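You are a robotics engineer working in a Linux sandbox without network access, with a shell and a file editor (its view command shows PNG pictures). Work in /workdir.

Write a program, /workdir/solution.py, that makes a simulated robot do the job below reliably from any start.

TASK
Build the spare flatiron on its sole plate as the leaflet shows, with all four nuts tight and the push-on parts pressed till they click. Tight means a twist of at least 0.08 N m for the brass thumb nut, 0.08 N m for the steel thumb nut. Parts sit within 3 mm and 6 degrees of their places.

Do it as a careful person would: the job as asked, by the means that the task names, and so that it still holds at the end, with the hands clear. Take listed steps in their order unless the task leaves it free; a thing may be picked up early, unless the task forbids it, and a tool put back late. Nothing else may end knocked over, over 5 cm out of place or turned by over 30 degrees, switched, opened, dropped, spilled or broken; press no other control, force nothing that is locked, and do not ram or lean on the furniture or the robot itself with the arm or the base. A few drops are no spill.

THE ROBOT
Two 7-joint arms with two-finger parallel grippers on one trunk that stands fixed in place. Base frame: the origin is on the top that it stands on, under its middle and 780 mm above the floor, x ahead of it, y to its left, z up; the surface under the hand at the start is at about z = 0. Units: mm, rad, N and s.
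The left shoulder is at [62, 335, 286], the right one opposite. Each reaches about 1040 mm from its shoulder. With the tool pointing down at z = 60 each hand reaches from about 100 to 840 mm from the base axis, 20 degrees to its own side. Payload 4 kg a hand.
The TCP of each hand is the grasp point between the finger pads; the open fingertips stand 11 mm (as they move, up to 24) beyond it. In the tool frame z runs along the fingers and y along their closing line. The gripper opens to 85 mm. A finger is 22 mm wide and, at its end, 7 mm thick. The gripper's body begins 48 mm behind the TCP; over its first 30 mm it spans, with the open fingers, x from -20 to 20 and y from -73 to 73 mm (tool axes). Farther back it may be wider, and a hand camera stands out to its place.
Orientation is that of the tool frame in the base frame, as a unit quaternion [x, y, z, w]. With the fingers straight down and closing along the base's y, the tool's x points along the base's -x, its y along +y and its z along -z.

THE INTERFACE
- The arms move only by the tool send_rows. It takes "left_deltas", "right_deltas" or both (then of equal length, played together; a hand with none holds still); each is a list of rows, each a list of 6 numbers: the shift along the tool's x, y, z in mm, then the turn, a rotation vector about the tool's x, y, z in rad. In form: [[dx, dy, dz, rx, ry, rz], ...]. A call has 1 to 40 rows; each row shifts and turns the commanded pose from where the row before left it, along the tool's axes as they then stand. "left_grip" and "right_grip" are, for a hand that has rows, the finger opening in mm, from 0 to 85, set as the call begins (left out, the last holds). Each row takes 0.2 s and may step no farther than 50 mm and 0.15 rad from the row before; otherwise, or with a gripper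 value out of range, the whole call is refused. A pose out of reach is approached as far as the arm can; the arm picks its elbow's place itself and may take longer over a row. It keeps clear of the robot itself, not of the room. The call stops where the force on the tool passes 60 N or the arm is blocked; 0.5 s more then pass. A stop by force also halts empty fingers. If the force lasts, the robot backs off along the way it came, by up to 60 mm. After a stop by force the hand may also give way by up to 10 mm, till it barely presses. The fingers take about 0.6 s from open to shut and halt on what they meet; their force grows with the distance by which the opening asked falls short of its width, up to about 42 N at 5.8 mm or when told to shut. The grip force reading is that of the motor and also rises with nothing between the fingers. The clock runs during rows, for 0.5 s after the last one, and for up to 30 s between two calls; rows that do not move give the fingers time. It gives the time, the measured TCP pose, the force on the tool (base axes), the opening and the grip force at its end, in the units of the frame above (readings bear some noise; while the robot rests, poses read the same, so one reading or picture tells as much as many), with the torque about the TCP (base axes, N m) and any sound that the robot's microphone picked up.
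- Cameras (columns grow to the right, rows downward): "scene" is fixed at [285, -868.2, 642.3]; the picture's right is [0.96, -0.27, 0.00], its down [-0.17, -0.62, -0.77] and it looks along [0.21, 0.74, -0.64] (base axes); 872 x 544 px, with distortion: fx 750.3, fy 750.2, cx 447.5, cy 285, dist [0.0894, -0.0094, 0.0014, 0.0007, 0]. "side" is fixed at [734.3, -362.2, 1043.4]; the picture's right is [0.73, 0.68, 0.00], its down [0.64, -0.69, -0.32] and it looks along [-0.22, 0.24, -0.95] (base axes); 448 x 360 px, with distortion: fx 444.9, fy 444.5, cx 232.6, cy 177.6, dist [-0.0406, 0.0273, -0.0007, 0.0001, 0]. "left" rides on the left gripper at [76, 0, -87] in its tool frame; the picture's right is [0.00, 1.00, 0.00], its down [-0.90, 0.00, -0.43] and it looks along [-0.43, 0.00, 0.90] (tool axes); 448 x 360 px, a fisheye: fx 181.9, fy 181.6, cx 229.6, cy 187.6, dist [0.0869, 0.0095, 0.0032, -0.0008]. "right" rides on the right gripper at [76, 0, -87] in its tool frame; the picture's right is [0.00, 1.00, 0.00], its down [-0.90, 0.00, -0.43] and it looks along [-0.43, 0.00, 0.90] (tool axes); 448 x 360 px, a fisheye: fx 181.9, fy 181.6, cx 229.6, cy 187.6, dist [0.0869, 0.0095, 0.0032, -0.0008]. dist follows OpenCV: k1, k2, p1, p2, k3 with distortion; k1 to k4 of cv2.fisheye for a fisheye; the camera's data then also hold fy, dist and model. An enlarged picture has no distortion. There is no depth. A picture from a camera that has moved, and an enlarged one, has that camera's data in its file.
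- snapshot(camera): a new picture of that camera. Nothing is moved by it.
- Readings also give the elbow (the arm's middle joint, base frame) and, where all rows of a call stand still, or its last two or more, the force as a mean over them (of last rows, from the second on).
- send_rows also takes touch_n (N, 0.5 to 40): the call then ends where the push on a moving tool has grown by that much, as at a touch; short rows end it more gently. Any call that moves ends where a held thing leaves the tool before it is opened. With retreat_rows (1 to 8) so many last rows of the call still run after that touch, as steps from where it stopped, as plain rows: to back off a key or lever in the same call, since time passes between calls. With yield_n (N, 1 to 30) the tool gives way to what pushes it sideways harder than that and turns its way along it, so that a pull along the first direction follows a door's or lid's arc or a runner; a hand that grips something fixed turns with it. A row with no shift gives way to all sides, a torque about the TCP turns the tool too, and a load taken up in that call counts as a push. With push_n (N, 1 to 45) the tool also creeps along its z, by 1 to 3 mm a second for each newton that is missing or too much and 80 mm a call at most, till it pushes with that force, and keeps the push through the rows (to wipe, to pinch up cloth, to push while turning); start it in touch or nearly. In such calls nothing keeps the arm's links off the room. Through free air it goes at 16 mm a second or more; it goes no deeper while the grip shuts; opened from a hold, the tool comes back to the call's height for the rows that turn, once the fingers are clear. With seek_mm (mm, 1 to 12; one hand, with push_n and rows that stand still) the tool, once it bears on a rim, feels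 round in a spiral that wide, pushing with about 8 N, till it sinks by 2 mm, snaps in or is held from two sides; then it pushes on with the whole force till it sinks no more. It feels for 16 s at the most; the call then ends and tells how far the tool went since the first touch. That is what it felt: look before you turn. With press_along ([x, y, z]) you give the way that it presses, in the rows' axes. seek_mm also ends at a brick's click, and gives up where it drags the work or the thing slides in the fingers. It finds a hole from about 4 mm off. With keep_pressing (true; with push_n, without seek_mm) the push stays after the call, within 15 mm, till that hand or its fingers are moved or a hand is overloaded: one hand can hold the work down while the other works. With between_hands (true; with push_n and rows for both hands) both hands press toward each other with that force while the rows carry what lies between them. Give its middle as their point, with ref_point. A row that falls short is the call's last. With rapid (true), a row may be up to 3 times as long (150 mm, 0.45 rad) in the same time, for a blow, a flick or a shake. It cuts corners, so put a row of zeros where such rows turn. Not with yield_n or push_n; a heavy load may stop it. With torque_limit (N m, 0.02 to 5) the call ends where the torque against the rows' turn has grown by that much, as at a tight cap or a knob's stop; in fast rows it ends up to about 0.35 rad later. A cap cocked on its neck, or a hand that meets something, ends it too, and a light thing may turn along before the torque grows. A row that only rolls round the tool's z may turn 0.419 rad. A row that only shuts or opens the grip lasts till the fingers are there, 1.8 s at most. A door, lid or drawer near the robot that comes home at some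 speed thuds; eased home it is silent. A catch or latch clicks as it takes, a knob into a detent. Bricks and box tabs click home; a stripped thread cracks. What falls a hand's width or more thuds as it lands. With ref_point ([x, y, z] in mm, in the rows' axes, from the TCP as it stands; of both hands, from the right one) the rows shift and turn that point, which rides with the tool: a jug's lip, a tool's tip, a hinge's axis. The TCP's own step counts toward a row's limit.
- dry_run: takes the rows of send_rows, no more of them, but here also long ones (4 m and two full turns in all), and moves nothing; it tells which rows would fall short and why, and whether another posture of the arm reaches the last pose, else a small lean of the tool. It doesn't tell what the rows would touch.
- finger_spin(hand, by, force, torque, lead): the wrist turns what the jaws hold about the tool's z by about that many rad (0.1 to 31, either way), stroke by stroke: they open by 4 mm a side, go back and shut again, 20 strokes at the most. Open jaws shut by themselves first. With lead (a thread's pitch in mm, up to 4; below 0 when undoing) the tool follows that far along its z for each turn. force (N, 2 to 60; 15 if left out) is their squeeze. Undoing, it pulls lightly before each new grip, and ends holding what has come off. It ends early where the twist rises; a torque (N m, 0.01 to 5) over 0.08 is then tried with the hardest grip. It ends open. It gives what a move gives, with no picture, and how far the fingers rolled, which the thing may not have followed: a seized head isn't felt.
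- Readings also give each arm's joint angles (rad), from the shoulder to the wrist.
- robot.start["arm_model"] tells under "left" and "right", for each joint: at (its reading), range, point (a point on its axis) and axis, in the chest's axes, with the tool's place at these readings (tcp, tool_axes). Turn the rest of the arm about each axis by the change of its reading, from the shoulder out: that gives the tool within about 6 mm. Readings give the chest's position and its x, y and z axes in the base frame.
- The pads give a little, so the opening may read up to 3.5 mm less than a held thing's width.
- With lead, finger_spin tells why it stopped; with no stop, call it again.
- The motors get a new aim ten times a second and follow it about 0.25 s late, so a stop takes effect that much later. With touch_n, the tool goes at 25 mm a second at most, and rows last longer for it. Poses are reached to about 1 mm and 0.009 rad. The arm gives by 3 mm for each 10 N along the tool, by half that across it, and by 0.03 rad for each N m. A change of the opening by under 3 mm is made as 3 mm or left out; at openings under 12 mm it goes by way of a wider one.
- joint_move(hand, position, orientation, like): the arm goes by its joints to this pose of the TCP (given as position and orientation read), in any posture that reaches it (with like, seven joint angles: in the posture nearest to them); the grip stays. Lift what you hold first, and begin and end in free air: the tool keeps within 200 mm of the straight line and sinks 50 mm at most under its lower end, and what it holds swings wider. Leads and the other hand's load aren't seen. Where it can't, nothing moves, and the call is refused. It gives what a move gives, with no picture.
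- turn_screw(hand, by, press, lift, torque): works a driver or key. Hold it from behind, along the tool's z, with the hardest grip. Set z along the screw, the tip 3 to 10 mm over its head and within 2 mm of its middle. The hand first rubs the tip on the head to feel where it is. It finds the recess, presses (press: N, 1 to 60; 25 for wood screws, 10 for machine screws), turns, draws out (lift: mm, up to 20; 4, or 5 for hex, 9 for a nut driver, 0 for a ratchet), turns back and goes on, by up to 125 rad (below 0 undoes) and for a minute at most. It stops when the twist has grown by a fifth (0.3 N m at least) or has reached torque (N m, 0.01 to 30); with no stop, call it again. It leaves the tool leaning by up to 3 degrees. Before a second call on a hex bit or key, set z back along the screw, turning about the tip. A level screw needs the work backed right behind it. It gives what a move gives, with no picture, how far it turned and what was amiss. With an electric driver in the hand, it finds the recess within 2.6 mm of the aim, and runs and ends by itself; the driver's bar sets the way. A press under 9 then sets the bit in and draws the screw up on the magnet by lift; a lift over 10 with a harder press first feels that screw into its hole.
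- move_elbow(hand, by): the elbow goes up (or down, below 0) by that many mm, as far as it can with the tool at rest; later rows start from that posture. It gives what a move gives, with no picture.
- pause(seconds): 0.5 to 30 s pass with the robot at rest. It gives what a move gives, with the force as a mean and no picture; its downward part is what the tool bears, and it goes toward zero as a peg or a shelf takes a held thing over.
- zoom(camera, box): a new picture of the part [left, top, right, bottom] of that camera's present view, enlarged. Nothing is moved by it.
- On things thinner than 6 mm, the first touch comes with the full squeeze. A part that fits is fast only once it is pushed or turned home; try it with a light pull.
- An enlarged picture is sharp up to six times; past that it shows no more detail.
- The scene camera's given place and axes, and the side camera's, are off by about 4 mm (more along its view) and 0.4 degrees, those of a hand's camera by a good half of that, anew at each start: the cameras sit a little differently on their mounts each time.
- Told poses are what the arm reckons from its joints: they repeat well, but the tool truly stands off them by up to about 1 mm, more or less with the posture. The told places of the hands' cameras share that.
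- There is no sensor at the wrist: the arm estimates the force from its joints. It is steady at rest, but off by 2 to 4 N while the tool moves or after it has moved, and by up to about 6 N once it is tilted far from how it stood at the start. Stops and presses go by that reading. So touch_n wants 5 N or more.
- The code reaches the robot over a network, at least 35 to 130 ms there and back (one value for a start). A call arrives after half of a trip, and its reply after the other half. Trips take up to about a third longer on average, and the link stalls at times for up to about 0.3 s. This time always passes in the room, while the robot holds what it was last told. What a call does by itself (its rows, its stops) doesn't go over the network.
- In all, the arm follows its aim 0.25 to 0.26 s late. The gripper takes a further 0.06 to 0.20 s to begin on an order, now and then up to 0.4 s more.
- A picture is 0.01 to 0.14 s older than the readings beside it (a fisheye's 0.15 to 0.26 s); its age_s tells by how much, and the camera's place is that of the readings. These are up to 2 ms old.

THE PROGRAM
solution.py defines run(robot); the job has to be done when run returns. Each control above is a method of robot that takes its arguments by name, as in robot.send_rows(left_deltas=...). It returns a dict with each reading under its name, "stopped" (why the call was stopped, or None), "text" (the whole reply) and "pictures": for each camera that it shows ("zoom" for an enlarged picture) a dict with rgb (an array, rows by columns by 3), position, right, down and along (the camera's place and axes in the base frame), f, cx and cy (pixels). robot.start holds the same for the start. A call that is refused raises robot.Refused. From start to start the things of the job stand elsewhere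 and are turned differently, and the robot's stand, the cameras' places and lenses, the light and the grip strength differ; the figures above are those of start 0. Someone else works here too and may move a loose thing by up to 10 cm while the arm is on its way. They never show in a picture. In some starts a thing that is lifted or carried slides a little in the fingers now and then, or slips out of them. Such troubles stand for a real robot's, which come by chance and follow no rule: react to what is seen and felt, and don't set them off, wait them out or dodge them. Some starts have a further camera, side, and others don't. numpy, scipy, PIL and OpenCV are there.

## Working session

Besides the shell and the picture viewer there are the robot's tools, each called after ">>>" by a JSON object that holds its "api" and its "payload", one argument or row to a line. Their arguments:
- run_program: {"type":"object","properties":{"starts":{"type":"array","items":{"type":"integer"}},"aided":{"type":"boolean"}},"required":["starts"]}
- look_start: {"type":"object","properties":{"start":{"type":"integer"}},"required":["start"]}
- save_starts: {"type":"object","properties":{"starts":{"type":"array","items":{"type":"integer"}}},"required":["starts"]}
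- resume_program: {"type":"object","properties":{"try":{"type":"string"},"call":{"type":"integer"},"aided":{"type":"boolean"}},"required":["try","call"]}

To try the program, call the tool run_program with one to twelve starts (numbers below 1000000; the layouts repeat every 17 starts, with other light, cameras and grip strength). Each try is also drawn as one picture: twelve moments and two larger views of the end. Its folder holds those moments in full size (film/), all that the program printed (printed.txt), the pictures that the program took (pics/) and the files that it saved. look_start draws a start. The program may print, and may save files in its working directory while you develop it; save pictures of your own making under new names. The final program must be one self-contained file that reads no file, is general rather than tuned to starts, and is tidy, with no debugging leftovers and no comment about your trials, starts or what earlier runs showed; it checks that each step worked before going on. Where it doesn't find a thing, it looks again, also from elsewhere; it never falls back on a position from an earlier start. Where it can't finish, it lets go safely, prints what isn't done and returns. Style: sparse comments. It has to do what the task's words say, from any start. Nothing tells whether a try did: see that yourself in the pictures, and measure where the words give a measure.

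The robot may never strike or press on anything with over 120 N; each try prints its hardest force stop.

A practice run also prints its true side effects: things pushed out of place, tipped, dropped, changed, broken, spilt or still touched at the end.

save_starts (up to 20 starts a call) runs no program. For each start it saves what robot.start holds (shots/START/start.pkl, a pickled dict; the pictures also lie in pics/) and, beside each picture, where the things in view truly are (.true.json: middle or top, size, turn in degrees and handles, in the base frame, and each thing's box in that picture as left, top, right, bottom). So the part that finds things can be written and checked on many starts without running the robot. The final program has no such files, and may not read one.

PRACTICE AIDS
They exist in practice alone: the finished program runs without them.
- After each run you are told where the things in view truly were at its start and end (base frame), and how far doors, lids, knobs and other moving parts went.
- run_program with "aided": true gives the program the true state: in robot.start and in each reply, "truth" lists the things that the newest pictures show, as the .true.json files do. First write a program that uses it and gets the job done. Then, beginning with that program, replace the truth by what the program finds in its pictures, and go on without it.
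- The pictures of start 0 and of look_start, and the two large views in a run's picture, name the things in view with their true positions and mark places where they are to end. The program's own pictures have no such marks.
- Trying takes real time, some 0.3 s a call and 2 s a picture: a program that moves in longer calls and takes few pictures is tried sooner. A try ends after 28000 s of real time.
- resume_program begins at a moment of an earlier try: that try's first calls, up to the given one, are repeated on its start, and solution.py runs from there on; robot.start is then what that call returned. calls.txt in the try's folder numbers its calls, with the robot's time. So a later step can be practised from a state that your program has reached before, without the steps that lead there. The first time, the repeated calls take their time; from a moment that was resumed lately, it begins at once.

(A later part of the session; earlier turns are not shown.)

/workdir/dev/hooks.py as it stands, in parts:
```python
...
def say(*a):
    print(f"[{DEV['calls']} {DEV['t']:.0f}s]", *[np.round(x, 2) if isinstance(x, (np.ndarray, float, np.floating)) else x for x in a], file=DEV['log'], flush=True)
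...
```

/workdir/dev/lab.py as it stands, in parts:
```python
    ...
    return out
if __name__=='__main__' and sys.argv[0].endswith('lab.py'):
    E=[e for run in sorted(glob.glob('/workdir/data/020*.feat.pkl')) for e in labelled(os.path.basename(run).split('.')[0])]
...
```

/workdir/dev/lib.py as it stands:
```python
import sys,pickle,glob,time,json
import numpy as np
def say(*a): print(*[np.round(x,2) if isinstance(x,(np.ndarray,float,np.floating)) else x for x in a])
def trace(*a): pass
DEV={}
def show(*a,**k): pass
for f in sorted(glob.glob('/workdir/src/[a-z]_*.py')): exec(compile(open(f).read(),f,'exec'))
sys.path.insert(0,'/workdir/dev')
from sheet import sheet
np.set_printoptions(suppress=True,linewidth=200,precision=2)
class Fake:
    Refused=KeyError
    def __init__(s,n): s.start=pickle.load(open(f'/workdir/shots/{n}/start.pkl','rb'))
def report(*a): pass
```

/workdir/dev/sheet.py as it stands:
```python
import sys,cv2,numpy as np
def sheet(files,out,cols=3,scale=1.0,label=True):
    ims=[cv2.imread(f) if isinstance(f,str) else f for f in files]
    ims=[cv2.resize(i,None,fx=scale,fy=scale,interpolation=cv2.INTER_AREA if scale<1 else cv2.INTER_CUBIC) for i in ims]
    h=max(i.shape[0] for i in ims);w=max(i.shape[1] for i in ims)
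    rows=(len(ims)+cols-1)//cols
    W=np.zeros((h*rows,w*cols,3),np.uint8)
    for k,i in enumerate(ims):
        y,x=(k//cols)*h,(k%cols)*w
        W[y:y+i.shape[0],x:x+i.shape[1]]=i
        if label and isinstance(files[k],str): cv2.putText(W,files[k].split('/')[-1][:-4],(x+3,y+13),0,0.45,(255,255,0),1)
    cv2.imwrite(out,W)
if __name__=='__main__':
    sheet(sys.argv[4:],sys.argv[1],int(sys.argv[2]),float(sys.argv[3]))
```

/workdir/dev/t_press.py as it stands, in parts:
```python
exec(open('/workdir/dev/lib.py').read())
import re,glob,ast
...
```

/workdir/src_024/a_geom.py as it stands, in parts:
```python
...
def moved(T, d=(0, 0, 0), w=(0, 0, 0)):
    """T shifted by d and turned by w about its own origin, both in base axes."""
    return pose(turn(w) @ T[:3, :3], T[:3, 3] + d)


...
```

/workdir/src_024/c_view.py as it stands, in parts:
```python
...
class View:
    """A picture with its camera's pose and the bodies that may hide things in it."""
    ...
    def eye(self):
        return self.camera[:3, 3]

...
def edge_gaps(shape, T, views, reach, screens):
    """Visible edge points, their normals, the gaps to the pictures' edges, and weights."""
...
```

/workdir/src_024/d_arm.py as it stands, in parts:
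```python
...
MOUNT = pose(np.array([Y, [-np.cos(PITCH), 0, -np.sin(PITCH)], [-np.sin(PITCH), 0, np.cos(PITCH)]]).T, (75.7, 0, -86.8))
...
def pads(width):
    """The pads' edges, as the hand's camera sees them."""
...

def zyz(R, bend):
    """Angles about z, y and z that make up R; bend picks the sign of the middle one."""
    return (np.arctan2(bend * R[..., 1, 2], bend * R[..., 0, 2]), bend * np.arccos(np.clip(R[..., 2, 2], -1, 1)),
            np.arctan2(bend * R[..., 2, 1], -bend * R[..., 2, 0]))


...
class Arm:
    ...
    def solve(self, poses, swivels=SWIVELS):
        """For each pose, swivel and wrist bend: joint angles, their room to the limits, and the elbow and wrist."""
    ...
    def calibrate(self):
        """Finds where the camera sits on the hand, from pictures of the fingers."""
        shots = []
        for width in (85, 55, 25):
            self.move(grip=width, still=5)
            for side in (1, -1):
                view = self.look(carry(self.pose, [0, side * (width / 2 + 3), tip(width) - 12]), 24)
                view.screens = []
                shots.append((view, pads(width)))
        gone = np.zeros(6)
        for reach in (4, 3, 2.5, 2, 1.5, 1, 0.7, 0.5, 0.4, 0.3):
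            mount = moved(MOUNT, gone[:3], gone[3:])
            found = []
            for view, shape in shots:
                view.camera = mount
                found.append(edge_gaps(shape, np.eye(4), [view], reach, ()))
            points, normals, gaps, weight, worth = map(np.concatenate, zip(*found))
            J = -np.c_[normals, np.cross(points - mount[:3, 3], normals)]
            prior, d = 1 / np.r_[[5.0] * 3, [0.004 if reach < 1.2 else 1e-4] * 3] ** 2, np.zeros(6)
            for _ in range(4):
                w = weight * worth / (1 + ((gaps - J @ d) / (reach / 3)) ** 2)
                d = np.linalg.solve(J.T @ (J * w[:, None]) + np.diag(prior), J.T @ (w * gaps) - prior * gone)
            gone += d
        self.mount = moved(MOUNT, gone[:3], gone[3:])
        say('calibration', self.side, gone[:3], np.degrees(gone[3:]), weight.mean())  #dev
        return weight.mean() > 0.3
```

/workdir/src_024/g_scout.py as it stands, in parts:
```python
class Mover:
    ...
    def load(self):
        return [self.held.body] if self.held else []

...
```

```bash
cd /workdir && export OMP_NUM_THREADS=1 OPENBLAS_NUM_THREADS=1; cat > dev/t_cal.py <<'EOF'
exec(open('/workdir/dev/lib.py').read())
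import os
def shots_of(run, side):
    names = {'right':(2,3,5,6,8,9),'left':(11,12,14,15,17,18)}[side]
    files = sorted(glob.glob(f'/workdir/runs/{run}/pics/*_zoom.png'))
    files = files[:6] if side=='right' else files[6:12]
    shots=[]
    for f,w in zip(files,(85,85,55,55,25,25)):
        d=json.load(open(f[:-4]+'.json')); d['rgb']=cv2.imread(f)[...,::-1].copy()
        shots.append((View(d,MOUNT),pads(w)))
    return shots
def fit_mount(shots, gone, reaches):
    gone=np.r_[gone,0,0,0][:6].astype(float)
    for reach in reaches:
        mount = moved(MOUNT, gone[:3], gone[3:])
        found = []
        for view, shape in shots:
            view.camera = mount
            found.append(edge_gaps(shape, np.eye(4), [view], reach, ()))
        points, normals, gaps, weight, worth = map(np.concatenate, zip(*found))
        J = -np.c_[normals, np.cross(points - mount[:3, 3], normals)]
        prior, d = 1 / np.r_[[5.0] * 3, [0.004 if reach < 1.2 else 1e-4] * 3] ** 2, np.zeros(6)
        for _ in range(4):
            w = weight * worth / (1 + ((gaps - J @ d) / (reach / 3)) ** 2)
            d = np.linalg.solve(J.T @ (J * w[:, None]) + np.diag(prior), J.T @ (w * gaps) - prior * gone)
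        gone += d
    return weight.mean(), gone
if __name__=='__main__' and len(sys.argv)>1:
    for run,side in (('024_start35','right'),('024_start37','left'),('024_start37','right')):
        shots=shots_of(run,side)
        print(run,side)
        t=time.time()
        for o in product((-4,0,4),(-4,0,4),(-7,0,7)):
            s,g=fit_mount(shots,MOUNT[:3,:3]@np.array(o,float),(4,3,2.5,2,1.5,1,0.7,0.5,0.4,0.3))
            print(o,round(s,2),g[:3],MOUNT[:3,:3].T@g[:3],np.degrees(g[3:]))
        print(time.time()-t)
EOF
python3 dev/t_cal.py 1
```

```text
024_start35 right
(-4, -4, -7) 0.93 [ 0.61 -4.72  2.03] [-4.72 -1.43  1.56] [-0.02  0.02 -0.22]
(-4, -4, 0) 0.93 [ 0.61 -4.72  2.03] [-4.72 -1.43  1.56] [-0.02  0.02 -0.22]
(-4, -4, 7) 0.93 [ 0.61 -4.72  2.03] [-4.72 -1.43  1.56] [-0.02  0.02 -0.22]
(-4, 0, -7) 0.93 [ 0.61 -4.72  2.03] [-4.72 -1.43  1.56] [-0.02  0.02 -0.22]
(-4, 0, 0) 0.93 [ 0.61 -4.72  2.03] [-4.72 -1.43  1.56] [-0.02  0.02 -0.22]
(-4, 0, 7) 0.93 [ 0.61 -4.72  2.03] [-4.72 -1.43  1.56] [-0.02  0.02 -0.22]
(-4, 4, -7) 0.93 [ 0.61 -4.72  2.03] [-4.72 -1.43  1.56] [-0.02  0.02 -0.22]
(-4, 4, 0) 0.93 [ 0.61 -4.72  2.03] [-4.72 -1.43  1.56] [-0.02  0.02 -0.22]
(-4, 4, 7) 0.93 [ 0.61 -4.72  2.03] [-4.72 -1.43  1.56] [-0.02  0.02 -0.22]
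(0, -4, -7) 0.21 [ 4.09 -2.34 -3.11] [-2.34 -2.35 -4.57] [ 0.01 -0.    0.  ]
(0, -4, 0) 0.21 [ 4.1  -2.34 -3.12] [-2.34 -2.35 -4.58] [ 0.01 -0.   -0.  ]
(0, -4, 7) 0.28 [-6.22 -0.96 13.05] [-0.96 -0.   14.46] [ 0.11 -0.   -0.14]
(0, 0, -7) 0.21 [ 4.07 -2.35 -3.1 ] [-2.35 -2.34 -4.55] [ 0.01 -0.01  0.01]
(0, 0, 0) 0.23 [-5.78 -1.3  12.25] [-1.3  -0.06 13.55] [ 0.04  0.02 -0.09]
(0, 0, 7) 0.26 [-5.17 -1.63 11.09] [-1.63 -0.11 12.24] [-0.01  0.08  0.01]
(0, 4, -7) 0.12 [-2.94 -0.24 -7.93] [-0.24  6.07 -5.89] [-0.   -0.05 -0.01]
(0, 4, 0) 0.16 [-6.18 -0.91 -0.33] [-0.91  5.72  2.36] [-0.02 -0.03 -0.11]
(0, 4, 7) 0.24 [-6.18 -1.09  9.11] [-1.09  1.66 10.88] [ 0.03  0.01 -0.2 ]
(4, -4, -7) 0.11 [ 4.12  4.78 -3.22] [ 4.78 -2.33 -4.68] [ 0.06  0.04 -0.01]
(4, -4, 0) 0.12 [3.66 4.41 6.24] [ 4.41 -5.99  4.06] [-0.    0.04 -0.01]
(4, -4, 7) 0.22 [ 0.4   2.1  10.83] [ 2.1  -5.03  9.6 ] [-0.    0.06 -0.06]
(4, 0, -7) 0.11 [ 3.95  4.58 -6.65] [ 4.58 -0.7  -7.71] [ 0.03  0.02 -0.01]
(4, 0, 0) 0.08 [-1.58  4.52  0.39] [4.52 1.26 1.04] [-0.01 -0.   -0.02]
(4, 0, 7) 0.09 [-1.67  4.47  5.28] [ 4.47 -0.77  5.48] [-0.02  0.01 -0.02]
(4, 4, -7) 0.08 [-1.57  4.52 -7.65] [ 4.52  4.71 -6.23] [-0.01 -0.02 -0.01]
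(4, 4, 0) 0.08 [-2.44  4.21 -6.13] [ 4.21  4.85 -4.48] [-0.01 -0.02  0.  ]
(4, 4, 7) 0.08 [-5.37  4.82  3.88] [4.82 3.18 5.81] [ 0.01 -0.   -0.05]
1.5384137630462646
024_start37 left
(-4, -4, -7) 0.87 [-3.07 -3.11  2.48] [-3.11  1.71  3.56] [-0.05 -0.1   0.12]
(-4, -4, 0) 0.87 [-3.07 -3.11  2.48] [-3.11  1.71  3.56] [-0.05 -0.1   0.12]
(-4, -4, 7) 0.87 [-3.07 -3.11  2.48] [-3.11  1.71  3.56] [-0.05 -0.1   0.12]
(-4, 0, -7) 0.87 [-3.07 -3.11  2.48] [-3.11  1.71  3.56] [-0.05 -0.1   0.12]
(-4, 0, 0) 0.87 [-3.07 -3.11  2.48] [-3.11  1.71  3.56] [-0.05 -0.1   0.12]
(-4, 0, 7) 0.87 [-3.07 -3.11  2.48] [-3.11  1.71  3.56] [-0.05 -0.1   0.12]
(-4, 4, -7) 0.87 [-3.08 -3.11  2.48] [-3.11  1.71  3.56] [-0.05 -0.1   0.12]
(-4, 4, 0) 0.87 [-3.08 -3.11  2.48] [-3.11  1.71  3.56] [-0.05 -0.1   0.12]
(-4, 4, 7) 0.87 [-3.08 -3.11  2.48] [-3.11  1.71  3.56] [-0.05 -0.1   0.12]
(0, -4, -7) 0.18 [ 1.06 -0.58 -4.7 ] [-0.58  1.07 -4.7 ] [-0.02 -0.    0.01]
(0, -4, 0) 0.22 [ 0.74 -0.81 -3.48] [-0.81  0.83 -3.46] [-0.    0.01 -0.02]
(0, -4, 7) 0.16 [-0.47 -0.44  9.66] [-0.44 -3.74  8.92] [0.   0.02 0.  ]
(0, 0, -7) 0.19 [ 1.03 -0.71 -4.29] [-0.71  0.92 -4.31] [-0.08 -0.04 -0.02]
(0, 0, 0) 0.24 [ 0.27 -0.8  -2.78] [-0.8   0.95 -2.63] [ 0.03 -0.03  0.12]
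(0, 0, 7) 0.87 [-3.07 -3.11  2.48] [-3.11  1.71  3.56] [-0.05 -0.1   0.12]
(0, 4, -7) 0.22 [ 0.67 -0.89 -3.47] [-0.89  0.89 -3.42] [-0.04 -0.   -0.01]
(0, 4, 0) 0.24 [-0.47 -2.07 -2.18] [-2.07  1.36 -1.76] [ 0.02 -0.02 -0.03]
(0, 4, 7) 0.28 [-8.61 -0.58 11.02] [-0.58  3.03 13.65] [-0.04  0.05  0.07]
(4, -4, -7) 0.16 [ 5.4   4.   -3.98] [ 4.   -3.16 -5.92] [ 0.01 -0.   -0.02]
(4, -4, 0) 0.17 [ 5.39  4.02 -1.77] [ 4.02 -4.1  -3.92] [ 0.05 -0.01 -0.04]
(4, -4, 7) 0.17 [-1.75  4.3   9.05] [ 4.3  -2.32  8.92] [-0.03  0.04 -0.07]
(4, 0, -7) 0.16 [ 4.43  3.34 -8.84] [ 3.34 -0.19 -9.88] [-0.03 -0.03  0.01]
(4, 0, 0) 0.21 [-2.38  3.71  0.34] [3.71 2.   1.33] [ 0.02  0.03 -0.15]
(4, 0, 7) 0.21 [-2.72  3.51  7.33] [ 3.51 -0.71  7.79] [ 0.    0.02 -0.12]
(4, 4, -7) 0.18 [-2.35  3.72 -6.78] [ 3.72  5.04 -5.11] [-0.02  0.01 -0.1 ]
(4, 4, 0) 0.21 [-2.5   3.65  0.19] [3.65 2.17 1.25] [-0.    0.03 -0.13]
(4, 4, 7) 0.14 [-5.56  4.55  4.7 ] [4.55 2.99 6.64] [ 0.02 -0.   -0.01]
1.5086328983306885
024_start37 right
(-4, -4, -7) 0.19 [ 4.08 -2.21 -6.65] [-2.21 -0.82 -7.75] [-0.02 -0.02 -0.05]
(-4, -4, 0) 0.12 [ 2.75 -2.41  4.36] [-2.41 -4.36  2.75] [-0.02  0.03  0.02]
(-4, -4, 7) 0.13 [ 2.35 -2.38  4.82] [-2.38 -4.19  3.34] [-0.    0.06  0.06]
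(-4, 0, -7) 0.19 [ 4.08 -2.21 -6.65] [-2.21 -0.82 -7.75] [-0.02 -0.02 -0.05]
(-4, 0, 0) 0.25 [-5.01 -2.44  7.8 ] [-2.44  1.16  9.2 ] [-0.08  0.03 -0.04]
(-4, 0, 7) 0.25 [-5.01 -2.44  7.8 ] [-2.44  1.16  9.2 ] [-0.08  0.03 -0.04]
(-4, 4, -7) 0.12 [-5.87 -2.89 -8.05] [-2.89  8.76 -4.73] [-0.06 -0.05  0.03]
(-4, 4, 0) 0.21 [-6.04 -2.92  5.41] [-2.92  3.12  7.48] [-0.13 -0.02  0.13]
(-4, 4, 7) 0.19 [-7.19 -3.69  7.52] [-3.69  3.25  9.88] [-0.04 -0.01  0.12]
(0, -4, -7) 0.94 [ 0.81 -0.1  -1.43] [-0.1  -0.12 -1.64] [-0.13 -0.03  0.  ]
(0, -4, 0) 0.94 [ 0.81 -0.1  -1.43] [-0.1  -0.12 -1.64] [-0.13 -0.03  0.  ]
(0, -4, 7) 0.94 [ 0.81 -0.1  -1.43] [-0.1  -0.12 -1.64] [-0.13 -0.03  0.  ]
(0, 0, -7) 0.94 [ 0.81 -0.1  -1.43] [-0.1  -0.12 -1.64] [-0.13 -0.03  0.  ]
(0, 0, 0) 0.94 [ 0.81 -0.1  -1.43] [-0.1  -0.12 -1.64] [-0.13 -0.03  0.  ]
(0, 0, 7) 0.94 [ 0.81 -0.1  -1.43] [-0.1  -0.12 -1.64] [-0.13 -0.03  0.  ]
(0, 4, -7) 0.94 [ 0.81 -0.1  -1.43] [-0.1  -0.12 -1.64] [-0.13 -0.03  0.  ]
(0, 4, 0) 0.94 [ 0.81 -0.1  -1.43] [-0.1  -0.12 -1.64] [-0.13 -0.03  0.  ]
(0, 4, 7) 0.94 [ 0.81 -0.1  -1.43] [-0.1  -0.12 -1.64] [-0.13 -0.03  0.  ]
(4, -4, -7) 0.2 [ 4.32  2.41 -6.69] [ 2.41 -1.02 -7.9 ] [-0.06 -0.04  0.09]
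(4, -4, 0) 0.14 [1.75 2.12 5.91] [ 2.12 -4.12  4.58] [ 0.03  0.06 -0.09]
(4, -4, 7) 0.19 [1.41 1.82 6.1 ] [ 1.82 -3.9   4.9 ] [-0.03  0.06 -0.09]
(4, 0, -7) 0.2 [ 4.31  2.41 -6.69] [ 2.41 -1.01 -7.89] [-0.07 -0.04  0.1 ]
(4, 0, 0) 0.25 [-5.03  2.44  7.69] [2.44 1.23 9.11] [-0.08  0.05  0.1 ]
(4, 0, 7) 0.25 [-5.03  2.44  7.69] [2.44 1.23 9.11] [-0.08  0.05  0.1 ]
(4, 4, -7) 0.12 [-5.92  3.01 -7.85] [ 3.01  8.73 -4.53] [ 0.03 -0.05 -0.03]
(4, 4, 0) 0.21 [-6.11  3.05  5.2 ] [3.05 3.27 7.32] [ 0.09 -0.01 -0.1 ]
(4, 4, 7) 0.21 [-6.11  3.03  5.21] [3.03 3.27 7.33] [ 0.09 -0.01 -0.11]
1.4905438423156738
```

```bash
cd /workdir && export OMP_NUM_THREADS=1 OPENBLAS_NUM_THREADS=1; cat > /tmp/e.py <<'EOF'
exec(open('/workdir/dev/ed.py').read())
s=open('/workdir/src/d_arm.py').read()
i=s.index("        gone = np.zeros(6)\n        for reach in (4, 3, 2.5")
s=s[:i]+'''        guesses = product(np.linspace(-7.5, 7.5, 7), (-5, 0, 5), [0])
        score, self.mount = max((fit_mount(shots, MOUNT[:3, :3] @ guess) for guess in guesses), key=lambda f: f[0])
        say('calibration', self.side, (self.mount - MOUNT)[:3, 3], score)  #dev
        return score > 0.5
'''
s=s.replace('''def zyz(R, bend):''','''def fit_mount(shots, offset):
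    """The camera's pose on the hand, near this offset from its usual one, that suits views of the pads; and how well."""
    gone = np.r_[offset, 0, 0, 0]
    for reach in (4, 3, 2.5, 2, 1.5, 1, 0.7, 0.5, 0.4, 0.3):
        mount = moved(MOUNT, gone[:3], gone[3:])
        found = []
        for view, shape in shots:
            view.camera = mount
            found.append(edge_gaps(shape, np.eye(4), [view], reach, ()))
        points, normals, gaps, weight, worth = map(np.concatenate, zip(*found))
        J = -np.c_[normals, np.cross(points - mount[:3, 3], normals)]
        prior, d = 1 / np.r_[[5.0] * 3, [0.004 if reach < 1.2 else 1e-4] * 3] ** 2, np.zeros(6)
        for _ in range(4):
            w = weight * worth / (1 + ((gaps - J @ d) / (reach / 3)) ** 2)
            d = np.linalg.solve(J.T @ (J * w[:, None]) + np.diag(prior), J.T @ (w * gaps) - prior * gone)
        gone += d
    return weight.sum() / max(len(weight), 100), moved(MOUNT, gone[:3], gone[3:])


def zyz(R, bend):''')
open('/workdir/src/d_arm.py','w').write(s)
EOF
python3 /tmp/e.py; cat > dev/t_cal2.py <<'EOF'
import sys; sys.argv=sys.argv[:1]
exec(open('/workdir/dev/t_cal.py').read().replace('def fit_mount','def fit_mount_old'))
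for run in sorted(glob.glob('/workdir/runs/02[234]_start*')):
    run=os.path.basename(run)
    for side in ('right','left'):
        try: shots=shots_of(run,side)
        except Exception as e: print(run,e); continue
        if len(shots)<6: continue
        R=sorted([fit_mount(shots,MOUNT[:3,:3]@g) for g in product(np.linspace(-7.5,7.5,7),(-5,0,5),[0])],key=lambda f:-f[0])
        n=sum(r[0]>0.7 for r in R)
        print(run,side,round(R[0][0],2),(R[0][1]-MOUNT)[:3,3],n,round(R[min(n,20)][0],2))
EOF
python3 dev/t_cal2.py; cat src/h_job.py; cat src/z_run.py
```

```text
022_start1 right 0.93 [-0.33 -0.28 -4.02] 7 0.27
022_start1 left 0.9 [-1.87 -0.59  0.22] 8 0.19
022_start10 right 0.95 [-0.37  0.87 -5.81] 6 0.34
022_start10 left 0.86 [-0.67  1.72  0.9 ] 6 0.23
022_start12 right 0.93 [-0.9   1.7   1.19] 7 0.2
022_start12 left 0.87 [-0.7  -0.03  0.21] 7 0.25
022_start14 right 0.92 [ 0.89 -1.72 -4.18] 7 0.26
022_start14 left 0.85 [ 3.42  0.96 -1.27] 6 0.29
022_start16 right 0.94 [ 2.54 -0.08 -1.26] 7 0.23
022_start16 left 0.9 [ 2.34  1.5  -1.23] 6 0.29
022_start2 right 0.92 [-1.17  0.29  2.47] 8 0.22
022_start2 left 0.91 [ 1.15  0.67 -1.07] 7 0.26
022_start3 right 0.94 [-0.57  1.76 -2.56] 7 0.29
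022_start3 left 0.89 [ 1.53 -0.62 -4.99] 6 0.27
022_start5 right 0.93 [-0.61 -0.79 -1.3 ] 7 0.2
022_start5 left 0.92 [-0.75  0.47  2.96] 7 0.2
022_start6 right 0.93 [ 0.19 -1.08 -1.79] 7 0.25
022_start6 left 0.86 [-0.8   1.59 -0.95] 6 0.24
022_start7 right 0.93 [0.44 1.05 2.37] 7 0.23
022_start7 left 0.85 [-0.04 -0.88 -1.43] 7 0.2
022_start8 right 0.92 [-0.35  2.08 -1.67] 7 0.25
022_start8 left 0.83 [ 2.68 -0.46 -2.68] 5 0.27
022_start9 right 0.93 [ 1.97 -0.82 -0.84] 6 0.25
022_start9 left 0.89 [-0.19 -0.42  3.08] 7 0.21
023_start18 right 0.94 [ 0.44 -1.4  -5.32] 7 0.31
023_start18 left 0.87 [0.   0.24 0.37] 7 0.21
023_start19 right 0.93 [ 0.95 -1.35 -1.43] 6 0.24
023_start19 left 0.87 [ 0.56  0.06 -8.39] 5 0.27
023_start20 right 0.93 [ 1.97 -0.16 -1.19] 7 0.2
023_start20 left 0.89 [-3.75 -0.54  1.66] 8 0.19
023_start22 right 0.9 [-3.47  0.83  2.85] 6 0.24
023_start22 left 0.89 [ 0.01 -0.22  0.12] 7 0.3
023_start23 right 0.94 [ 0.06  0.27 -0.02] 7 0.2
023_start23 left 0.86 [ 0.16 -0.18 -1.3 ] 6 0.2
023_start25 right 0.92 [ 3.39  0.64 -4.59] 5 0.27
023_start25 left 0.88 [-0.42  1.26 -0.13] 6 0.23
023_start26 right 0.92 [-1.79  0.08  3.34] 7 0.22
023_start26 left 0.88 [-1.06  2.26  1.54] 7 0.21
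023_start28 right 0.93 [-1.87 -1.02  1.52] 6 0.22
023_start28 left 0.86 [1.52 0.39 0.29] 6 0.31
023_start29 right 0.94 [-0.62  1.14  1.57] 6 0.22
023_start29 left 0.88 [-0.65 -1.6   2.73] 6 0.2
023_start30 right 0.93 [-1.03 -0.67  3.59] 6 0.23
023_start30 left 0.87 [ 2.82 -0.97 -1.81] 6 0.25
023_start32 right 0.93 [0.36 1.52 3.  ] 7 0.19
023_start32 left 0.89 [ 0.7  -0.86  1.14] 7 0.16
023_start33 right 0.92 [-1.49  1.03  1.36] 6 0.22
023_start33 left 0.88 [-0.07 -1.82 -1.86] 7 0.2
024_start17 right 0.9 [-1.13 -2.19 -1.87] 6 0.28
024_start17 left 0.86 [-0.03 -0.17 -3.21] 5 0.23
024_start21 right 0.92 [-1.4  -0.17 -1.96] 6 0.29
024_start21 left 0.88 [-2.3  -1.91 -0.65] 7 0.17
024_start23 right 0.94 [ 0.06  0.27 -0.02] 7 0.2
024_start23 left 0.86 [ 0.16 -0.18 -1.3 ] 6 0.2
024_start24 right 0.94 [ 0.07  0.77 -3.47] 7 0.26
024_start24 left 0.84 [-1.38  0.59 -0.33] 6 0.25
024_start26 right 0.92 [-1.79  0.08  3.34] 7 0.22
024_start26 left 0.88 [-1.06  2.26  1.54] 7 0.21
024_start27 right 0.94 [-3.79 -0.13  2.6 ] 8 0.2
024_start27 left 0.88 [-0.68 -1.08  0.72] 6 0.23
024_start30 right 0.93 [-1.03 -0.67  3.59] 6 0.23
024_start30 left 0.87 [ 2.82 -0.97 -1.8 ] 6 0.25
024_start31 right 0.92 [-0.16 -1.14  0.17] 7 0.2
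024_start31 left 0.89 [ 1.02 -0.57 -0.53] 6 0.2
024_start35 right 0.93 [ 0.61 -4.72  2.03] 8 0.23
024_start35 left 0.85 [ 0.47 -4.7   2.25] 8 0.27
024_start37 right 0.94 [ 0.81 -0.1  -1.43] 7 0.18
024_start37 left 0.87 [-3.07 -3.11  2.48] 7 0.24
024_start43 right 0.92 [ 1.27 -0.6   3.13] 6 0.34
024_start43 left 0.88 [ 0.89  0.53 -2.19] 7 0.25
024_start45 right 0.94 [1.35 1.62 0.57] 7 0.29
024_start45 left 0.89 [-2.71 -1.23  1.63] 6 0.21


class Builder(Scout):
    def __init__(self, rig):
        super().__init__(rig)
        self.built, self.silent, self.clicks, self.threaded, self.tried = {}, [], 0, False, []

    def seat_of(self, step):
        return (self.built[step.host] if step.host else self.sole).pose @ step.seat

    @property
    def clicked(self):
        return self.rig.clicks > self.clicks

    def observe(self, arm, kind, T):
        if kind.large:
            spots = [((x, 0, kind.size[2] * (0.5 if kind is HANDLE else 1)), 46 if kind is HANDLE else 40) for x in (48, -52)]
        else:
            spots = [(kind.middle, kind.radius + 9)]
        return [view for point, radius in spots for view in self.look(arm, carry(T, point), radius)]

    def views_from(self, arm, body, hover, opening):
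        """Pictures of the body from beside the hover pose and from it."""
        aside = self.vantage(arm, hover, [(-55, 0, -10), (0, 50, -10), (0, -50, -10), (0, 0, -60)], opening)
        self.take_over(arm)
        views = []
        for T in [*aside[:1], hover]:
            self.travel(arm, T, grip=opening, still=3)
            views += self.observe(arm, body.kind, body.pose)
        return views

    # Planning

    def plan_seat(self, step, body):
        kind = body.kind
        straight = kind.turns or kind.fit == 'screw' or body.tilt < 0.7

        def wanted(hold, way):
            fits = angle(way, -Z) < 0.01 if straight else 0.6 < angle(way, -Z) < 1.6
            return Z if fits and hold is kind.holds[0] else None

        def goals(grasp):
            spins = [0, np.pi][:kind.turns] or HEADINGS
            return np.array([self.seat_of(step) @ pose(turn(Z, a)) @ grasp.spin for a in spins]), 0

        grasps = [g for g in self.world.grasps(body, wanted, 9) if g.tips[:, 2].min() > GAP - 0.05]
        return self.world.choose(grasps, goals, self.active, step.rise + 12)

    def spots(self, body):
        """Free places on the board, well within reach."""
        world = self.world
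        hx, hy = BOARD_HALF - 45 - 0.4 * body.kind.radius
        places = carry(world.board.pose, [(x, y, 0) for x in np.arange(-hx, hx, 20) for y in np.arange(-hy, hy, 20)])
        free = np.min([b.shape.distance(carry(inv(b.pose), places + [0, 0, 4])) for b in world.bodies + self.leads if b is not body], 0)
        away = np.linalg.norm(places - self.sole.pose[:3, 3], axis=1)
        chosen = []
        for k in np.argsort(away / 12 - np.minimum(free - body.kind.radius, 45)):
            if len(chosen) < 4 and all(np.linalg.norm(places[k] - c) > 70 for c in chosen):
                chosen.append(places[k])
        return chosen

    def spare_goals(self, body, R):
        """For a grasp, the free places at which it can put the part down turned to R, and their bonus."""
        kind, world = body.kind, self.world
        places = np.array([resting(kind, turn(Z, a) @ R, p) for p in self.spots(body) for a in HEADINGS[::2]])
        free = world.clearance(places, kind.balls, bodies=[b for b in world.bodies if b is not body], cap=20)
        bonus = np.where(free > 12, -0.2 * (np.arange(len(places)) // 12), -99)
        if abs(R[2, 2]) < 0.5:
            ways = unit(-places[:, :3, 2] - Z)
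            lines = unit(np.cross(ways, Z))
            hands = np.array([pose(np.c_[np.cross(y, z), y, z], T[:3, 3]) for y, z, T in zip(lines, ways, places)])
            bonus += 5 * np.max([world.postures(arm, hands @ pose(turn(Z, a)))[1]
                                 for arm in self.rig.arms for a in (0, np.pi)], 0) - 5

        def goals(grasp):
            here = places @ pose(swing(leaning(kind, R, (grasp.spin @ grasp.inner)[:3, 2]), R[2])) @ grasp.spin
            lowest = carry(here[0], kind.shape.corners)[:, 2].min()
            drop = max(0, lowest + GAP - carry(here[0], grasp.tips)[:, 2].min())
            return np.array([lifted(T, world.floors[1] - lowest + drop) for T in here]), bonus - 0.3 * drop - 99 * (drop > 4)

        return goals

    def plan_move(self, body, R):
        """A grasp and a free place to put the part down, turned to R."""
        def wanted(hold, way):
            spin = turn(Z, heading(way) * (body.kind.turns == 0))
            up = spin @ leaning(body.kind, R, way @ spin)
            if body.kind.turns == 0:
                fits = abs(angle(way, -Z) - angle(up, Z)) < 1.0 and (hold.line is None or abs(R[2, 2]) < 0.5)
            else:
                fits = abs(hold.line @ R[2]) < 0.1 and angle(way, -up) < 1.0
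            return up if fits else None

        grasps = self.world.grasps(body, wanted, 0.5 * (R[2, 2] > 0.9))
        return self.world.choose(grasps, self.spare_goals(body, R), self.active, 30)

    def plan(self, step, body):
        """The next grasp, and whether it takes the part to its seat; if not, nearer to upright or to a handier place."""
        grasp = self.plan_seat(step, body)
        if grasp:
            return grasp, True
        now, poor = at_rest(body.kind, body.pose[:3, :3])[2, 2], None
        for R in sorted(rests(body.kind), key=lambda R: -R[2, 2]):
            grasp = self.plan_move(body, R) if R[2, 2] > now - 0.1 else None
            if grasp and grasp.merit > 2.3 and not (poor and body.handled and R[2, 2] < now + 0.1):
                return grasp, False
            poor = poor or grasp
        return poor, False

    # Picking and putting down

    def hover(self, grasp):
        depth = (carry(inv(grasp.inner), grasp.body.shape.corners)[:, 2]).min()
        return backed(grasp.pose, np.clip(tip(grasp.hold.width) - depth + 14, 30, 65))

    def measure(self, grasp, first):
        """Brings the hand over the part and fits its pose anew; at first, the handle's both ways round."""
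        body, screens = grasp.body, self.screens(grasp.body)
        views = self.views_from(grasp.arm, body, self.hover(grasp), grasp.opening)
        guesses = [Body(body.kind, body.pose @ pose(turn(Z, a))) for a in [0, np.pi][:1 + (first and body.kind is HANDLE)]]
        fits = [judged(body.kind, refined(guess, views, screens, self.world.floors, 6), views, screens) for guess in guesses]
        found = max(fits, key=lambda b: b.evidence)
        say('measure', body.kind.name, found.middle - body.middle, np.degrees(rotvec(found.pose[:3, :3] @ body.pose[:3, :3].T)), [round(b.score, 2) for b in fits], np.degrees(found.tilt))  #dev
        show('pick ' + body.kind.name, views, [(body, found.pose)], screens)  #dev
        if found.score < POSSIBLE:
            raise Trouble('the part is not where it was')
        body.pose = found.pose

    def pick(self, grasp):
        arm, body, hold = grasp.arm, grasp.body, grasp.hold
        self.travel(arm, self.hover(grasp), grip=grasp.opening, still=1)
        self.go(arm, backed(grasp.pose, 25), step=20)
        for force in (8, 12):
            arm.move(grasp.pose, step=5, touch_n=force)
            if apart(arm.pose, grasp.pose)[0] < 2:
                arm.grip(0)
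                break
        say('grip', arm.width, arm.reading('finger_force'), arm.reading('contact_force'), (inv(grasp.pose) @ arm.pose)[:3, 3])  #dev
        if not -5.5 < arm.width - hold.width < 3.5:
            arm.grip(grasp.opening)
            arm.move(self.hover(grasp), step=15)
            raise Trouble('the fingers did not close on the part')
        held = inv(arm.pose) @ body.pose
        line = held[:3, :3] @ hold.line if hold.line is not None else unit(Y - held[:3, 2] * held[1, 2])
        R = swing(line * np.sign(line[1]), Y) @ held[:3, :3]
        grasp.inner = inv(pose(R, carry(held, hold.middle) * [1, 0, 1] - R @ hold.middle))
        self.held = grasp

    def check_hold(self):
        """Fits the part's pose in the hand; tells whether it still sits as it was taken."""
        grasp = self.held
        arm, body, was, pivot = grasp.arm, grasp.body, inv(grasp.inner), grasp.hold.middle
        views = self.observe(arm, body.kind, arm.pose @ was)
        for view in views:
            view.camera, view.screens = arm.mount, [(view.screens[0][0], np.eye(4), 0.6)]
        fits = [fit(body.shape, was, views, reaches + (2, 1.5, 1, 0.7, 0.5, 0.5), spread, pivot=pivot)
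                for reaches, spread in (((), [0.6, 0.3, 0.4, 0.006, 0.02, 0.006]), ((7, 5, 4, 3), [2, 0.3, 2, 0.006, 0.15, 0.006]))]
        scores = [support(body.shape, T, views) for T in fits]
        slid = scores[1] > scores[0] + 0.12
        T = fits[int(slid)]
        for F, s in zip(fits, scores): say('  held', carry(F, pivot) - carry(was, pivot), np.degrees(rotvec(F[:3, :3] @ was[:3, :3].T)), s, arm.width)  #dev
        show('held ' + body.kind.name, views, [(body, T)])  #dev
        if max(scores) > 0.3:
            grasp.inner = inv(T)
        distance, twist = apart(T @ shift(*pivot), was @ shift(*pivot))
        return max(scores) > 0.3 and distance < 2 and twist < 0.09

    def let_go(self):
        grasp, self.held = self.held, None
        grasp.body.pose = grasp.arm.pose @ inv(grasp.inner)
        grasp.arm.move(grip=grasp.opening, still=2)
        self.go(grasp.arm, self.hover(grasp), step=15)

    def put_down(self):
        grasp = self.held
        arm, body = grasp.arm, grasp.body
        self.travel(arm, lifted(grasp.goal, 20) @ grasp.inner, still=3)
        self.check_hold()
        target = lifted(grasp.goal, -4) @ grasp.inner
        self.go(arm, lifted(target, 18), step=10)
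        for force in (6, 9):
            arm.move(target, step=3, touch_n=force)
            if arm.pose[2, 3] < target[2, 3] + 7:
                break
        say('put down', (arm.pose @ inv(grasp.inner) - grasp.goal)[:3, 3], arm.reading('contact_force'))  #dev
        self.let_go()
        place = np.r_[body.middle[:2], self.world.floor(body.middle)]
        body.pose = resting(body.kind, at_rest(body.kind, body.pose[:3, :3]), place)
        body.sure, body.handled = False, True

    def set_aside(self):
        """Puts the held part down at a free place, upright if that can be done."""
        grasp, options = self.held, [(-20, self.held.body.pose)]
        for R in rests(grasp.body.kind):
            merit, goal = self.world.best_goal(grasp.arm, grasp, self.spare_goals(grasp.body, R), 30)
            options.append((merit + 5 * R[2, 2], goal))
        grasp.goal = max(options, key=lambda o: o[0])[1]
        self.put_down()

    def drag(self, body):
        """Draws a part that cannot be grasped toward free room, with the shut fingertips on its top."""
        world, ways = self.world, np.c_[np.cos(HEADINGS), np.sin(HEADINGS), 0 * HEADINGS]
        places, corners = body.middle + 15 * ways, carry(body.pose, body.shape.corners)
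        walls = [b for b in world.bodies if b is not body] + [world.board] * int(world.floor(body.middle) < world.floors[1])
        room = np.min([b.shape.distance(carry(inv(b.pose), places)) for b in walls], 0)
        room -= 99 * (carry(inv(world.board.pose), places)[:, 1] < -BOARD_HALF[1] - 18)
        top, options = corners[corners[:, 2] > corners[:, 2].max() - 0.5].mean(0), []
        for k, flip, lean in product(np.argsort(-room)[:7], (0, np.pi), (0, 0.25, -0.25, 0.5, -0.5)):
            R = turn(ways[k], lean) @ downward(HEADINGS[k] + flip)
            edge = R @ [0, -PAD_THICK * np.sign(R[2, 1].round(3)), tip(0)]
            stroke = np.array([pose(R, top - edge + d * ways[k]) for d in (-6, 9, 24)])
            if world.clearance(stroke, gripper_balls(0, 0), [body]).min() > 1.5:
                eases = [(world.postures(arm, stroke)[1].min(), arm) for arm in self.rig.arms]
< truncated lines 286-349 >
...= 4 * np.array(seen) - np.linalg.norm(rays, axis=1) / 150 - np.linalg.norm((places - hover)[:, :3, 3], axis=1) / 150
        pairs = merit + merit[:, None] + 4 * np.minimum(np.arccos(np.clip(unit(rays) @ unit(rays).T, -1, 1)), 0.55)
        pair = list(np.unravel_index(pairs.argmax(), pairs.shape))
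        say('sight', [(inv(hover) @ T)[:3, 3].round() for T in places[pair]], np.array(seen)[pair], np.degrees(angle(*rays[pair])), len(places))  #dev
        return sorted(places[pair], key=lambda T: apart(T, arm.aim)[0])

    def aim_at_pins(self, step, spin):
        """Looks at the pins from two sides and fits the pose of the part that bears them."""
        grasp = self.held
        arm, body = grasp.arm, grasp.body
        host = self.built[step.host] if step.host else self.sole
        hover = lifted(self.seat_of(step) @ spin, step.rise + 12) @ grasp.inner
        pins, screens, views = carry(host.pose, step.pins - [0, 0, 4]), self.screens(host, body), []
        spots = [(pin, 16) for pin in pins]
        if 0 < np.linalg.norm(pins[0] - pins[-1]) < 40:
            spots = [(pins.mean(0), 26)]
        for T in self.sight_pins(pins, hover, screens):
            self.travel(arm, T, still=3)
            for view in [view for spot in spots for view in self.look(arm, *spot)]:
                view.screens.append((body.shape, view.tool @ inv(grasp.inner), 1.0))
                views.append(view)
        pivot, lean = step.pins.mean(0), 1e-4 + host.kind.droop / 2
        spread = [1.5, 1.5, 0.7, lean, lean, 0.01 if len(step.pins) > 1 else 1e-4]
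        fits = []
        for wide, droop in product(((), (8, 6, 4, 3)), {0, host.kind.droop}):
            T = fit(host.shape, host.pose @ pose(turn(Y, droop)), views, wide + (2.5, 2, 1.5, 1, 0.7, 0.5, 0.4),
                    spread, screens=screens, pivot=pivot)
            fits.append((support(host.shape, T, views, screens) - 0.1 * bool(wide), T))
        score, T = max(fits, key=lambda f: f[0])
        say('pins', carry(T, pivot) - carry(host.pose, pivot), np.degrees(rotvec(T[:3, :3] @ host.pose[:3, :3].T)), score, len(views))  #dev
        show('pins ' + body.kind.name, views, [(host, T)], screens)  #dev
        if score < 0.3:
            raise Trouble('its pins are not where they were')
        R, root = swing(T[:3, 2], host.pose[:3, 2]) @ T[:3, :3], pivot + [7, 0, -7]
        self.displace(self.iron, pose(R, carry(T, root) - R @ root) @ inv(host.pose))

    def seat(self, step):
        """Lowers the held part over its pins and lets go once it is on them."""
        grasp = self.held
        arm, kind = grasp.arm, step.kind
        spin = pose((inv(self.seat_of(step)) @ grasp.goal)[:3, :3])
        for last in (False, True):
            self.aim_at_pins(step, spin)
            home = self.seat_of(step) @ spin
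            self.travel(arm, lifted(home, step.rise + 8) @ grasp.inner, still=3)
            if not self.check_hold():
                raise Trouble('the part slid in the fingers')
            self.go(arm, lifted(home, step.rise + 3) @ grasp.inner, step=4)
            deep = 2.0 if kind.fit == 'loose' else step.rise + (1 if kind is FUSE else -2.5)
            for force in (6, 10):
                arm.move(lifted(home, -4) @ grasp.inner, step=4, touch_n=force)
                height = (arm.pose @ inv(grasp.inner) - home)[2, 3]
                say('touch', (arm.pose @ inv(grasp.inner) - home)[:3, 3], arm.reading('contact_force'))  #dev
                if height < deep:
                    break
            if not self.clicked and not self.holding():
                raise Trouble('the part left the fingers')
            if kind is SPINDLE and 'flip' in DEV and height < deep: self.iron.append(grasp.body); return self.let_go()  #dev
            if kind.fit == 'push' and height < deep and not self.clicked:
                arm.press((8, 16, 24))
            if self.clicked or height < deep or last and height < step.rise - (0.5 if kind.fit == 'push' else 3):
                self.iron.append(grasp.body)
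                return self.let_go()
            self.go(arm, lifted(home, step.rise + 12) @ grasp.inner, step=6)
        raise Trouble('it does not go over its pins')

    def is_on(self, step, body, highest):
        """Whether the part is on its pins, the right way round, and at most so far above its seat."""
        T = inv(self.seat_of(step)) @ body.pose
        yaw = wrap(body.kind.turns * heading(T[:3, 0])) / max(body.kind.turns, 1)
        lean = angle(T[:3, 2], Z) - 1.5 * body.kind.droop
        return np.hypot(*T[:2, 3]) < 4.5 and -3 < T[2, 3] < highest and max(lean, abs(yaw)) < 0.1

    def over(self, body, width, lift):
        """The handiest arm and downward pose with the fingertips so far over the part's top, or as near as is free."""
        top = carry(body.pose, (0, 0, 64 if body.kind is HANDLE else body.kind.size[2])) + (tip(width) + lift) * Z
        raises = np.repeat([0, 15, 30, 45, 60] if lift else [0], len(HEADINGS))
        poses = np.array([pose(downward(a), top + h * Z) for a, h in zip(np.resize(HEADINGS, len(raises)), raises)])
        free = self.world.clearance(poses, gripper_balls(width, width), [] if lift else [body], 8) / 2 - raises / 20
        options = []
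        for arm in self.rig.arms:
            merit = 2 * self.world.postures(arm, poses)[1] + free - [0.4 * apart(arm.aim, T)[1] for T in poses]
            options.append((merit.max() + (arm is self.active), arm, poses[merit.argmax()]))
        return max(options, key=lambda o: o[0])[1:]

    def inspect(self, step, body, arm, hover, opening):
        """Fits the pose of a part that should be on its pins; gives its height over its seat."""
        views, screens = self.views_from(arm, body, hover, opening), self.screens(body)
        seat, was = self.seat_of(step), body.pose
        if body.kind.turns != 1:
            spin = heading((inv(seat) @ body.pose)[:3, 0])
            seat = seat @ pose(turn(Z, np.pi * round(spin / np.pi) if body.kind.turns else spin))
        lean = 1e-3 if body.kind.fit == 'screw' else 0.02 + body.kind.droop / 3
        hanging = pose(seat[:3, :3] @ turn(Y, body.kind.droop), body.pose[:3, 3])
        fits = [fit(body.shape, T, views, (3, 2.5, 2, 1.5, 1, 0.7, 0.5, 0.5), [1.5, 1.5, 3, lean, lean, 0.02], screens=screens)
                for T in (seat, lifted(seat, 2.5), lifted(seat, 5), hanging)]
        score, body.pose = max(((support(body.shape, T, views, screens), T) for T in fits), key=lambda f: f[0])
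        say('inspect', (body.pose - seat)[:3, 3], np.degrees(rotvec(body.pose[:3, :3] @ seat[:3, :3].T)), score)  #dev
        show('inspect ' + body.kind.name, views, [(body, body.pose)], screens)  #dev
        seen = score > 0.3 and self.is_on(step, body, step.rise)
        if not seen and not self.clicked:
            body.pose = was
            if not self.threaded:
                self.iron.remove(body)
            raise Trouble('it is not on its pins')
        body.pose = pose(seat[:3, :3], (body.pose if seen else seat)[:3, 3])
        return (body.pose - seat)[2, 3]

    def press_home(self, body, pinch):
        """Presses on the part's top with the shut fingertips, or on its shoulder with its pin pinched between them."""
        arm, T = self.over(body, 0, 0)
        self.take_over(arm)
        self.travel(arm, lifted(T, 45), grip=9 * pinch, still=3)
        self.go(arm, lifted(T, 8), step=10, still=2)
        arm.move(lifted(T, -8 - 7 * pinch), step=3, touch_n=6)
        if pinch:
            arm.move(grip=0, still=3)
        say('top', (arm.pose - T)[:3, 3], pinch, arm.width)  #dev
        if not self.clicked:
            arm.press((12, 22, 32, 40, 47, 53))
        if pinch:
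            arm.move(grip=16, still=4)
        self.go(arm, lifted(T, 25), step=10)

    def fasten(self, step, body):
        """Checks that a part that is not a nut sits down, pressing it till it clicks where it has to."""
        for presses in range(4):
            height = self.inspect(step, body, *self.over(body, 50, 20), 50)
            if step.kind.fit == 'loose' or self.clicked or presses == 3:
                break
            presses += DEV.get('flip', 0)  #dev
            self.press_home(body, step.kind is SPINDLE and presses != 1)
        if height > 2.5 and not self.clicked:
            self.iron.remove(body)
            raise Trouble('it stands too high')

    # Tightening

    def plan_strokes(self, body, hub, balls):
        """The arm, the first heading and the length of the longest strokes that meet nothing."""
        yaws = np.arange(63) * 2 * np.pi / 63
        poses = np.array([pose(downward(-a), hub) for a in yaws])
        free = np.min([self.world.clearance(p, balls, [body]) for p in (shift(0, 0, h) @ poses for h in (1, 12))], 0) > 2
        options = []
        for arm in self.rig.arms:
            q, room = (v[:, 0] for v in arm.solve(poses, [0.0])[:2])
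            good = np.tile(free & (room > 0.45), 2)
            for k in range(len(yaws)):
                n = min(np.argmin(np.r_[good[k:], False]) - 1, 28)
                merit = n + 12 * (arm is self.rig.arms[0]) - abs(q[(k + n // 2) % len(yaws), 6])
                if n > 5:
                    options.append((merit, arm, -yaws[k], n * yaws[1]))
        if not options:
            raise Trouble('there is no room to turn the nut')
        return max(options, key=lambda o: o[0])[1:]

    def tighten(self, step, body):
        """Runs the nut down to its seat and on till the fingers slip round it, at last under the hardest grip."""
        width, seat = step.kind.holds[0].width, self.seat_of(step)
        opening, level = width + 8, seat[2, 3] + 2 + tip(width)
        arm, yaw, stroke = self.plan_strokes(body, np.r_[body.pose[:2, 3], level], gripper_balls(opening, width))
        say('strokes', arm.side, np.degrees(yaw), stroke)  #dev
        hover = pose(downward(yaw), np.r_[body.pose[:2, 3], level + step.kind.size[2] + 14])
        height = self.inspect(step, body, arm, hover, opening)
        for _ in range(5):
            start, last = pose(downward(yaw), np.r_[body.pose[:2, 3], level]), self.threaded and height < 1.8
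            self.go(arm, start, step=6)
            due = 2 * np.pi * (max(height, 0 if self.threaded else 5) / THREAD + (1.2 if last else 0.4))
            while due > 0:
                turned = arm.roll(start, min(stroke, max(due, 1)), 0.3, width - 3)
                arm.roll(start @ pose(turn(Z, turned)), -turned, 0.3, opening)
                self.mind_elbow(arm)
                due -= max(turned, 0.3)
                nut_truth(self, arm, body, last)  #dev
            if last:
                arm.roll(start, min(stroke, 0.9), 0.06, 0)
                arm.move(grip=opening, still=4)
                nut_truth(self, arm, body, last)  #dev
            self.go(arm, lifted(arm.aim, hover[2, 3] - level), step=15)
            height = self.inspect(step, body, arm, hover, opening)
            self.threaded = self.threaded or height < 3.5
            say('nut', height, last)  #dev
            if last and height < 1.8:
                return
        raise Hopeless('a nut does not come tight')

    # The job

    def advance(self, step, body):
        """Takes the part one move nearer to its seat."""
        self.forget([b for b in self.loose if b is not body and self.sole.shape.distance(
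            carry(inv(self.sole.pose), [b.middle]) * [1, 1, 0])[0] < 1])
        if self.is_on(step, body, 2.5 if step.kind.fit == 'loose' else step.rise - 1):
            return self.iron.append(body)
        for again in (False, True):
            grasp, direct = self.plan(step, body)
            if grasp is None:
                return self.drag(body)
            self.tried = [(grasp.arm, grasp.pose, 3)]
            distance, twist = apart(grasp.arm.aim, self.hover(grasp))
            if not again or distance > 25 or twist > 0.4:
                self.measure(grasp, not again)
        say('plan', direct, grasp.arm.side, 'w', grasp.hold.width, 'tool', grasp.pose[:3, 2], 'tips', grasp.tips[:, 2].min(), 'merit', grasp.merit, 'lean', np.degrees(angle(grasp.goal[:3, 2], Z)), 'goal', (grasp.goal @ grasp.inner)[:3, [0, 2]].T.ravel())  #dev
        self.pick(grasp)
        if direct:
            self.seat(step)
        else:
            self.put_down()

    def build(self, name):
        step, body, trouble, near = LEAFLET[name], None, None, self.sole.middle
        self.threaded, self.misses, self.world.shunned = False, [], []
        self.clicks = self.rig.clicks + (step.host in self.silent)  # A host that has not clicked yet is pressed along.
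        for _ in range(14):
            try:
                if trouble:
                    self.recover(body)
                    trouble = None
                if body not in self.iron:
                    near, body = body.middle if body else near, None
                    body = self.find(step.kind, self.seat_of(step)[:3, 3], near)
                    self.advance(step, body)
                if body in self.iron:
                    (self.tighten if step.kind.fit == 'screw' else self.fasten)(step, body)
                    body.pose[2, 3] = self.seat_of(step)[2, 3]
                    self.built[name] = body
                    if step.kind.fit == 'push':
                        self.silent = [n for n in self.silent if n != step.host] if self.clicked else self.silent + [name]
                    return
            except (Trouble, self.rig.robot.Refused) as error:
                trouble, self.world.shunned, self.tried = str(error), self.world.shunned + self.tried, []
                self.misses += [body.middle] if body else []
                say('TROUBLE', name, trouble[:150])  #dev
        raise Hopeless(trouble or 'it cannot be brought upright')

    def withdraw(self):
        """Puts down whatever is held and takes both hands clear."""
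        if self.holding():
            try:
                self.set_aside()
            except Trouble:
                self.active.move(lifted(self.active.aim, -200), step=5, touch_n=8)
                self.active.grip(self.active.width + 15)
        self.held = None
        for arm in sorted(self.rig.arms, key=lambda arm: arm is not self.active):
            try:
                self.park(arm)
            except Trouble:
                arm.move(lifted(arm.aim, 100), step=10, touch_n=20)


def run(robot):
    rig, builder, reason = Rig(robot), None, 'no click was heard'
    try:
        builder = Builder(rig)
        builder.prepare()
        for name in LEAFLET:
            checkpoint(name, builder)  #dev
            builder.build(name)
    except Exception as error:
        reason = error
        say(traceback.format_exc())  #dev
    if builder:
        checkpoint('end', builder)  #dev
        builder.withdraw()
    left = [name for name in LEAFLET if not builder or name not in builder.built or name in builder.silent]
    print(f'Not done: {", ".join(left)} ({reason}).' if left else 'The iron is built.')
```

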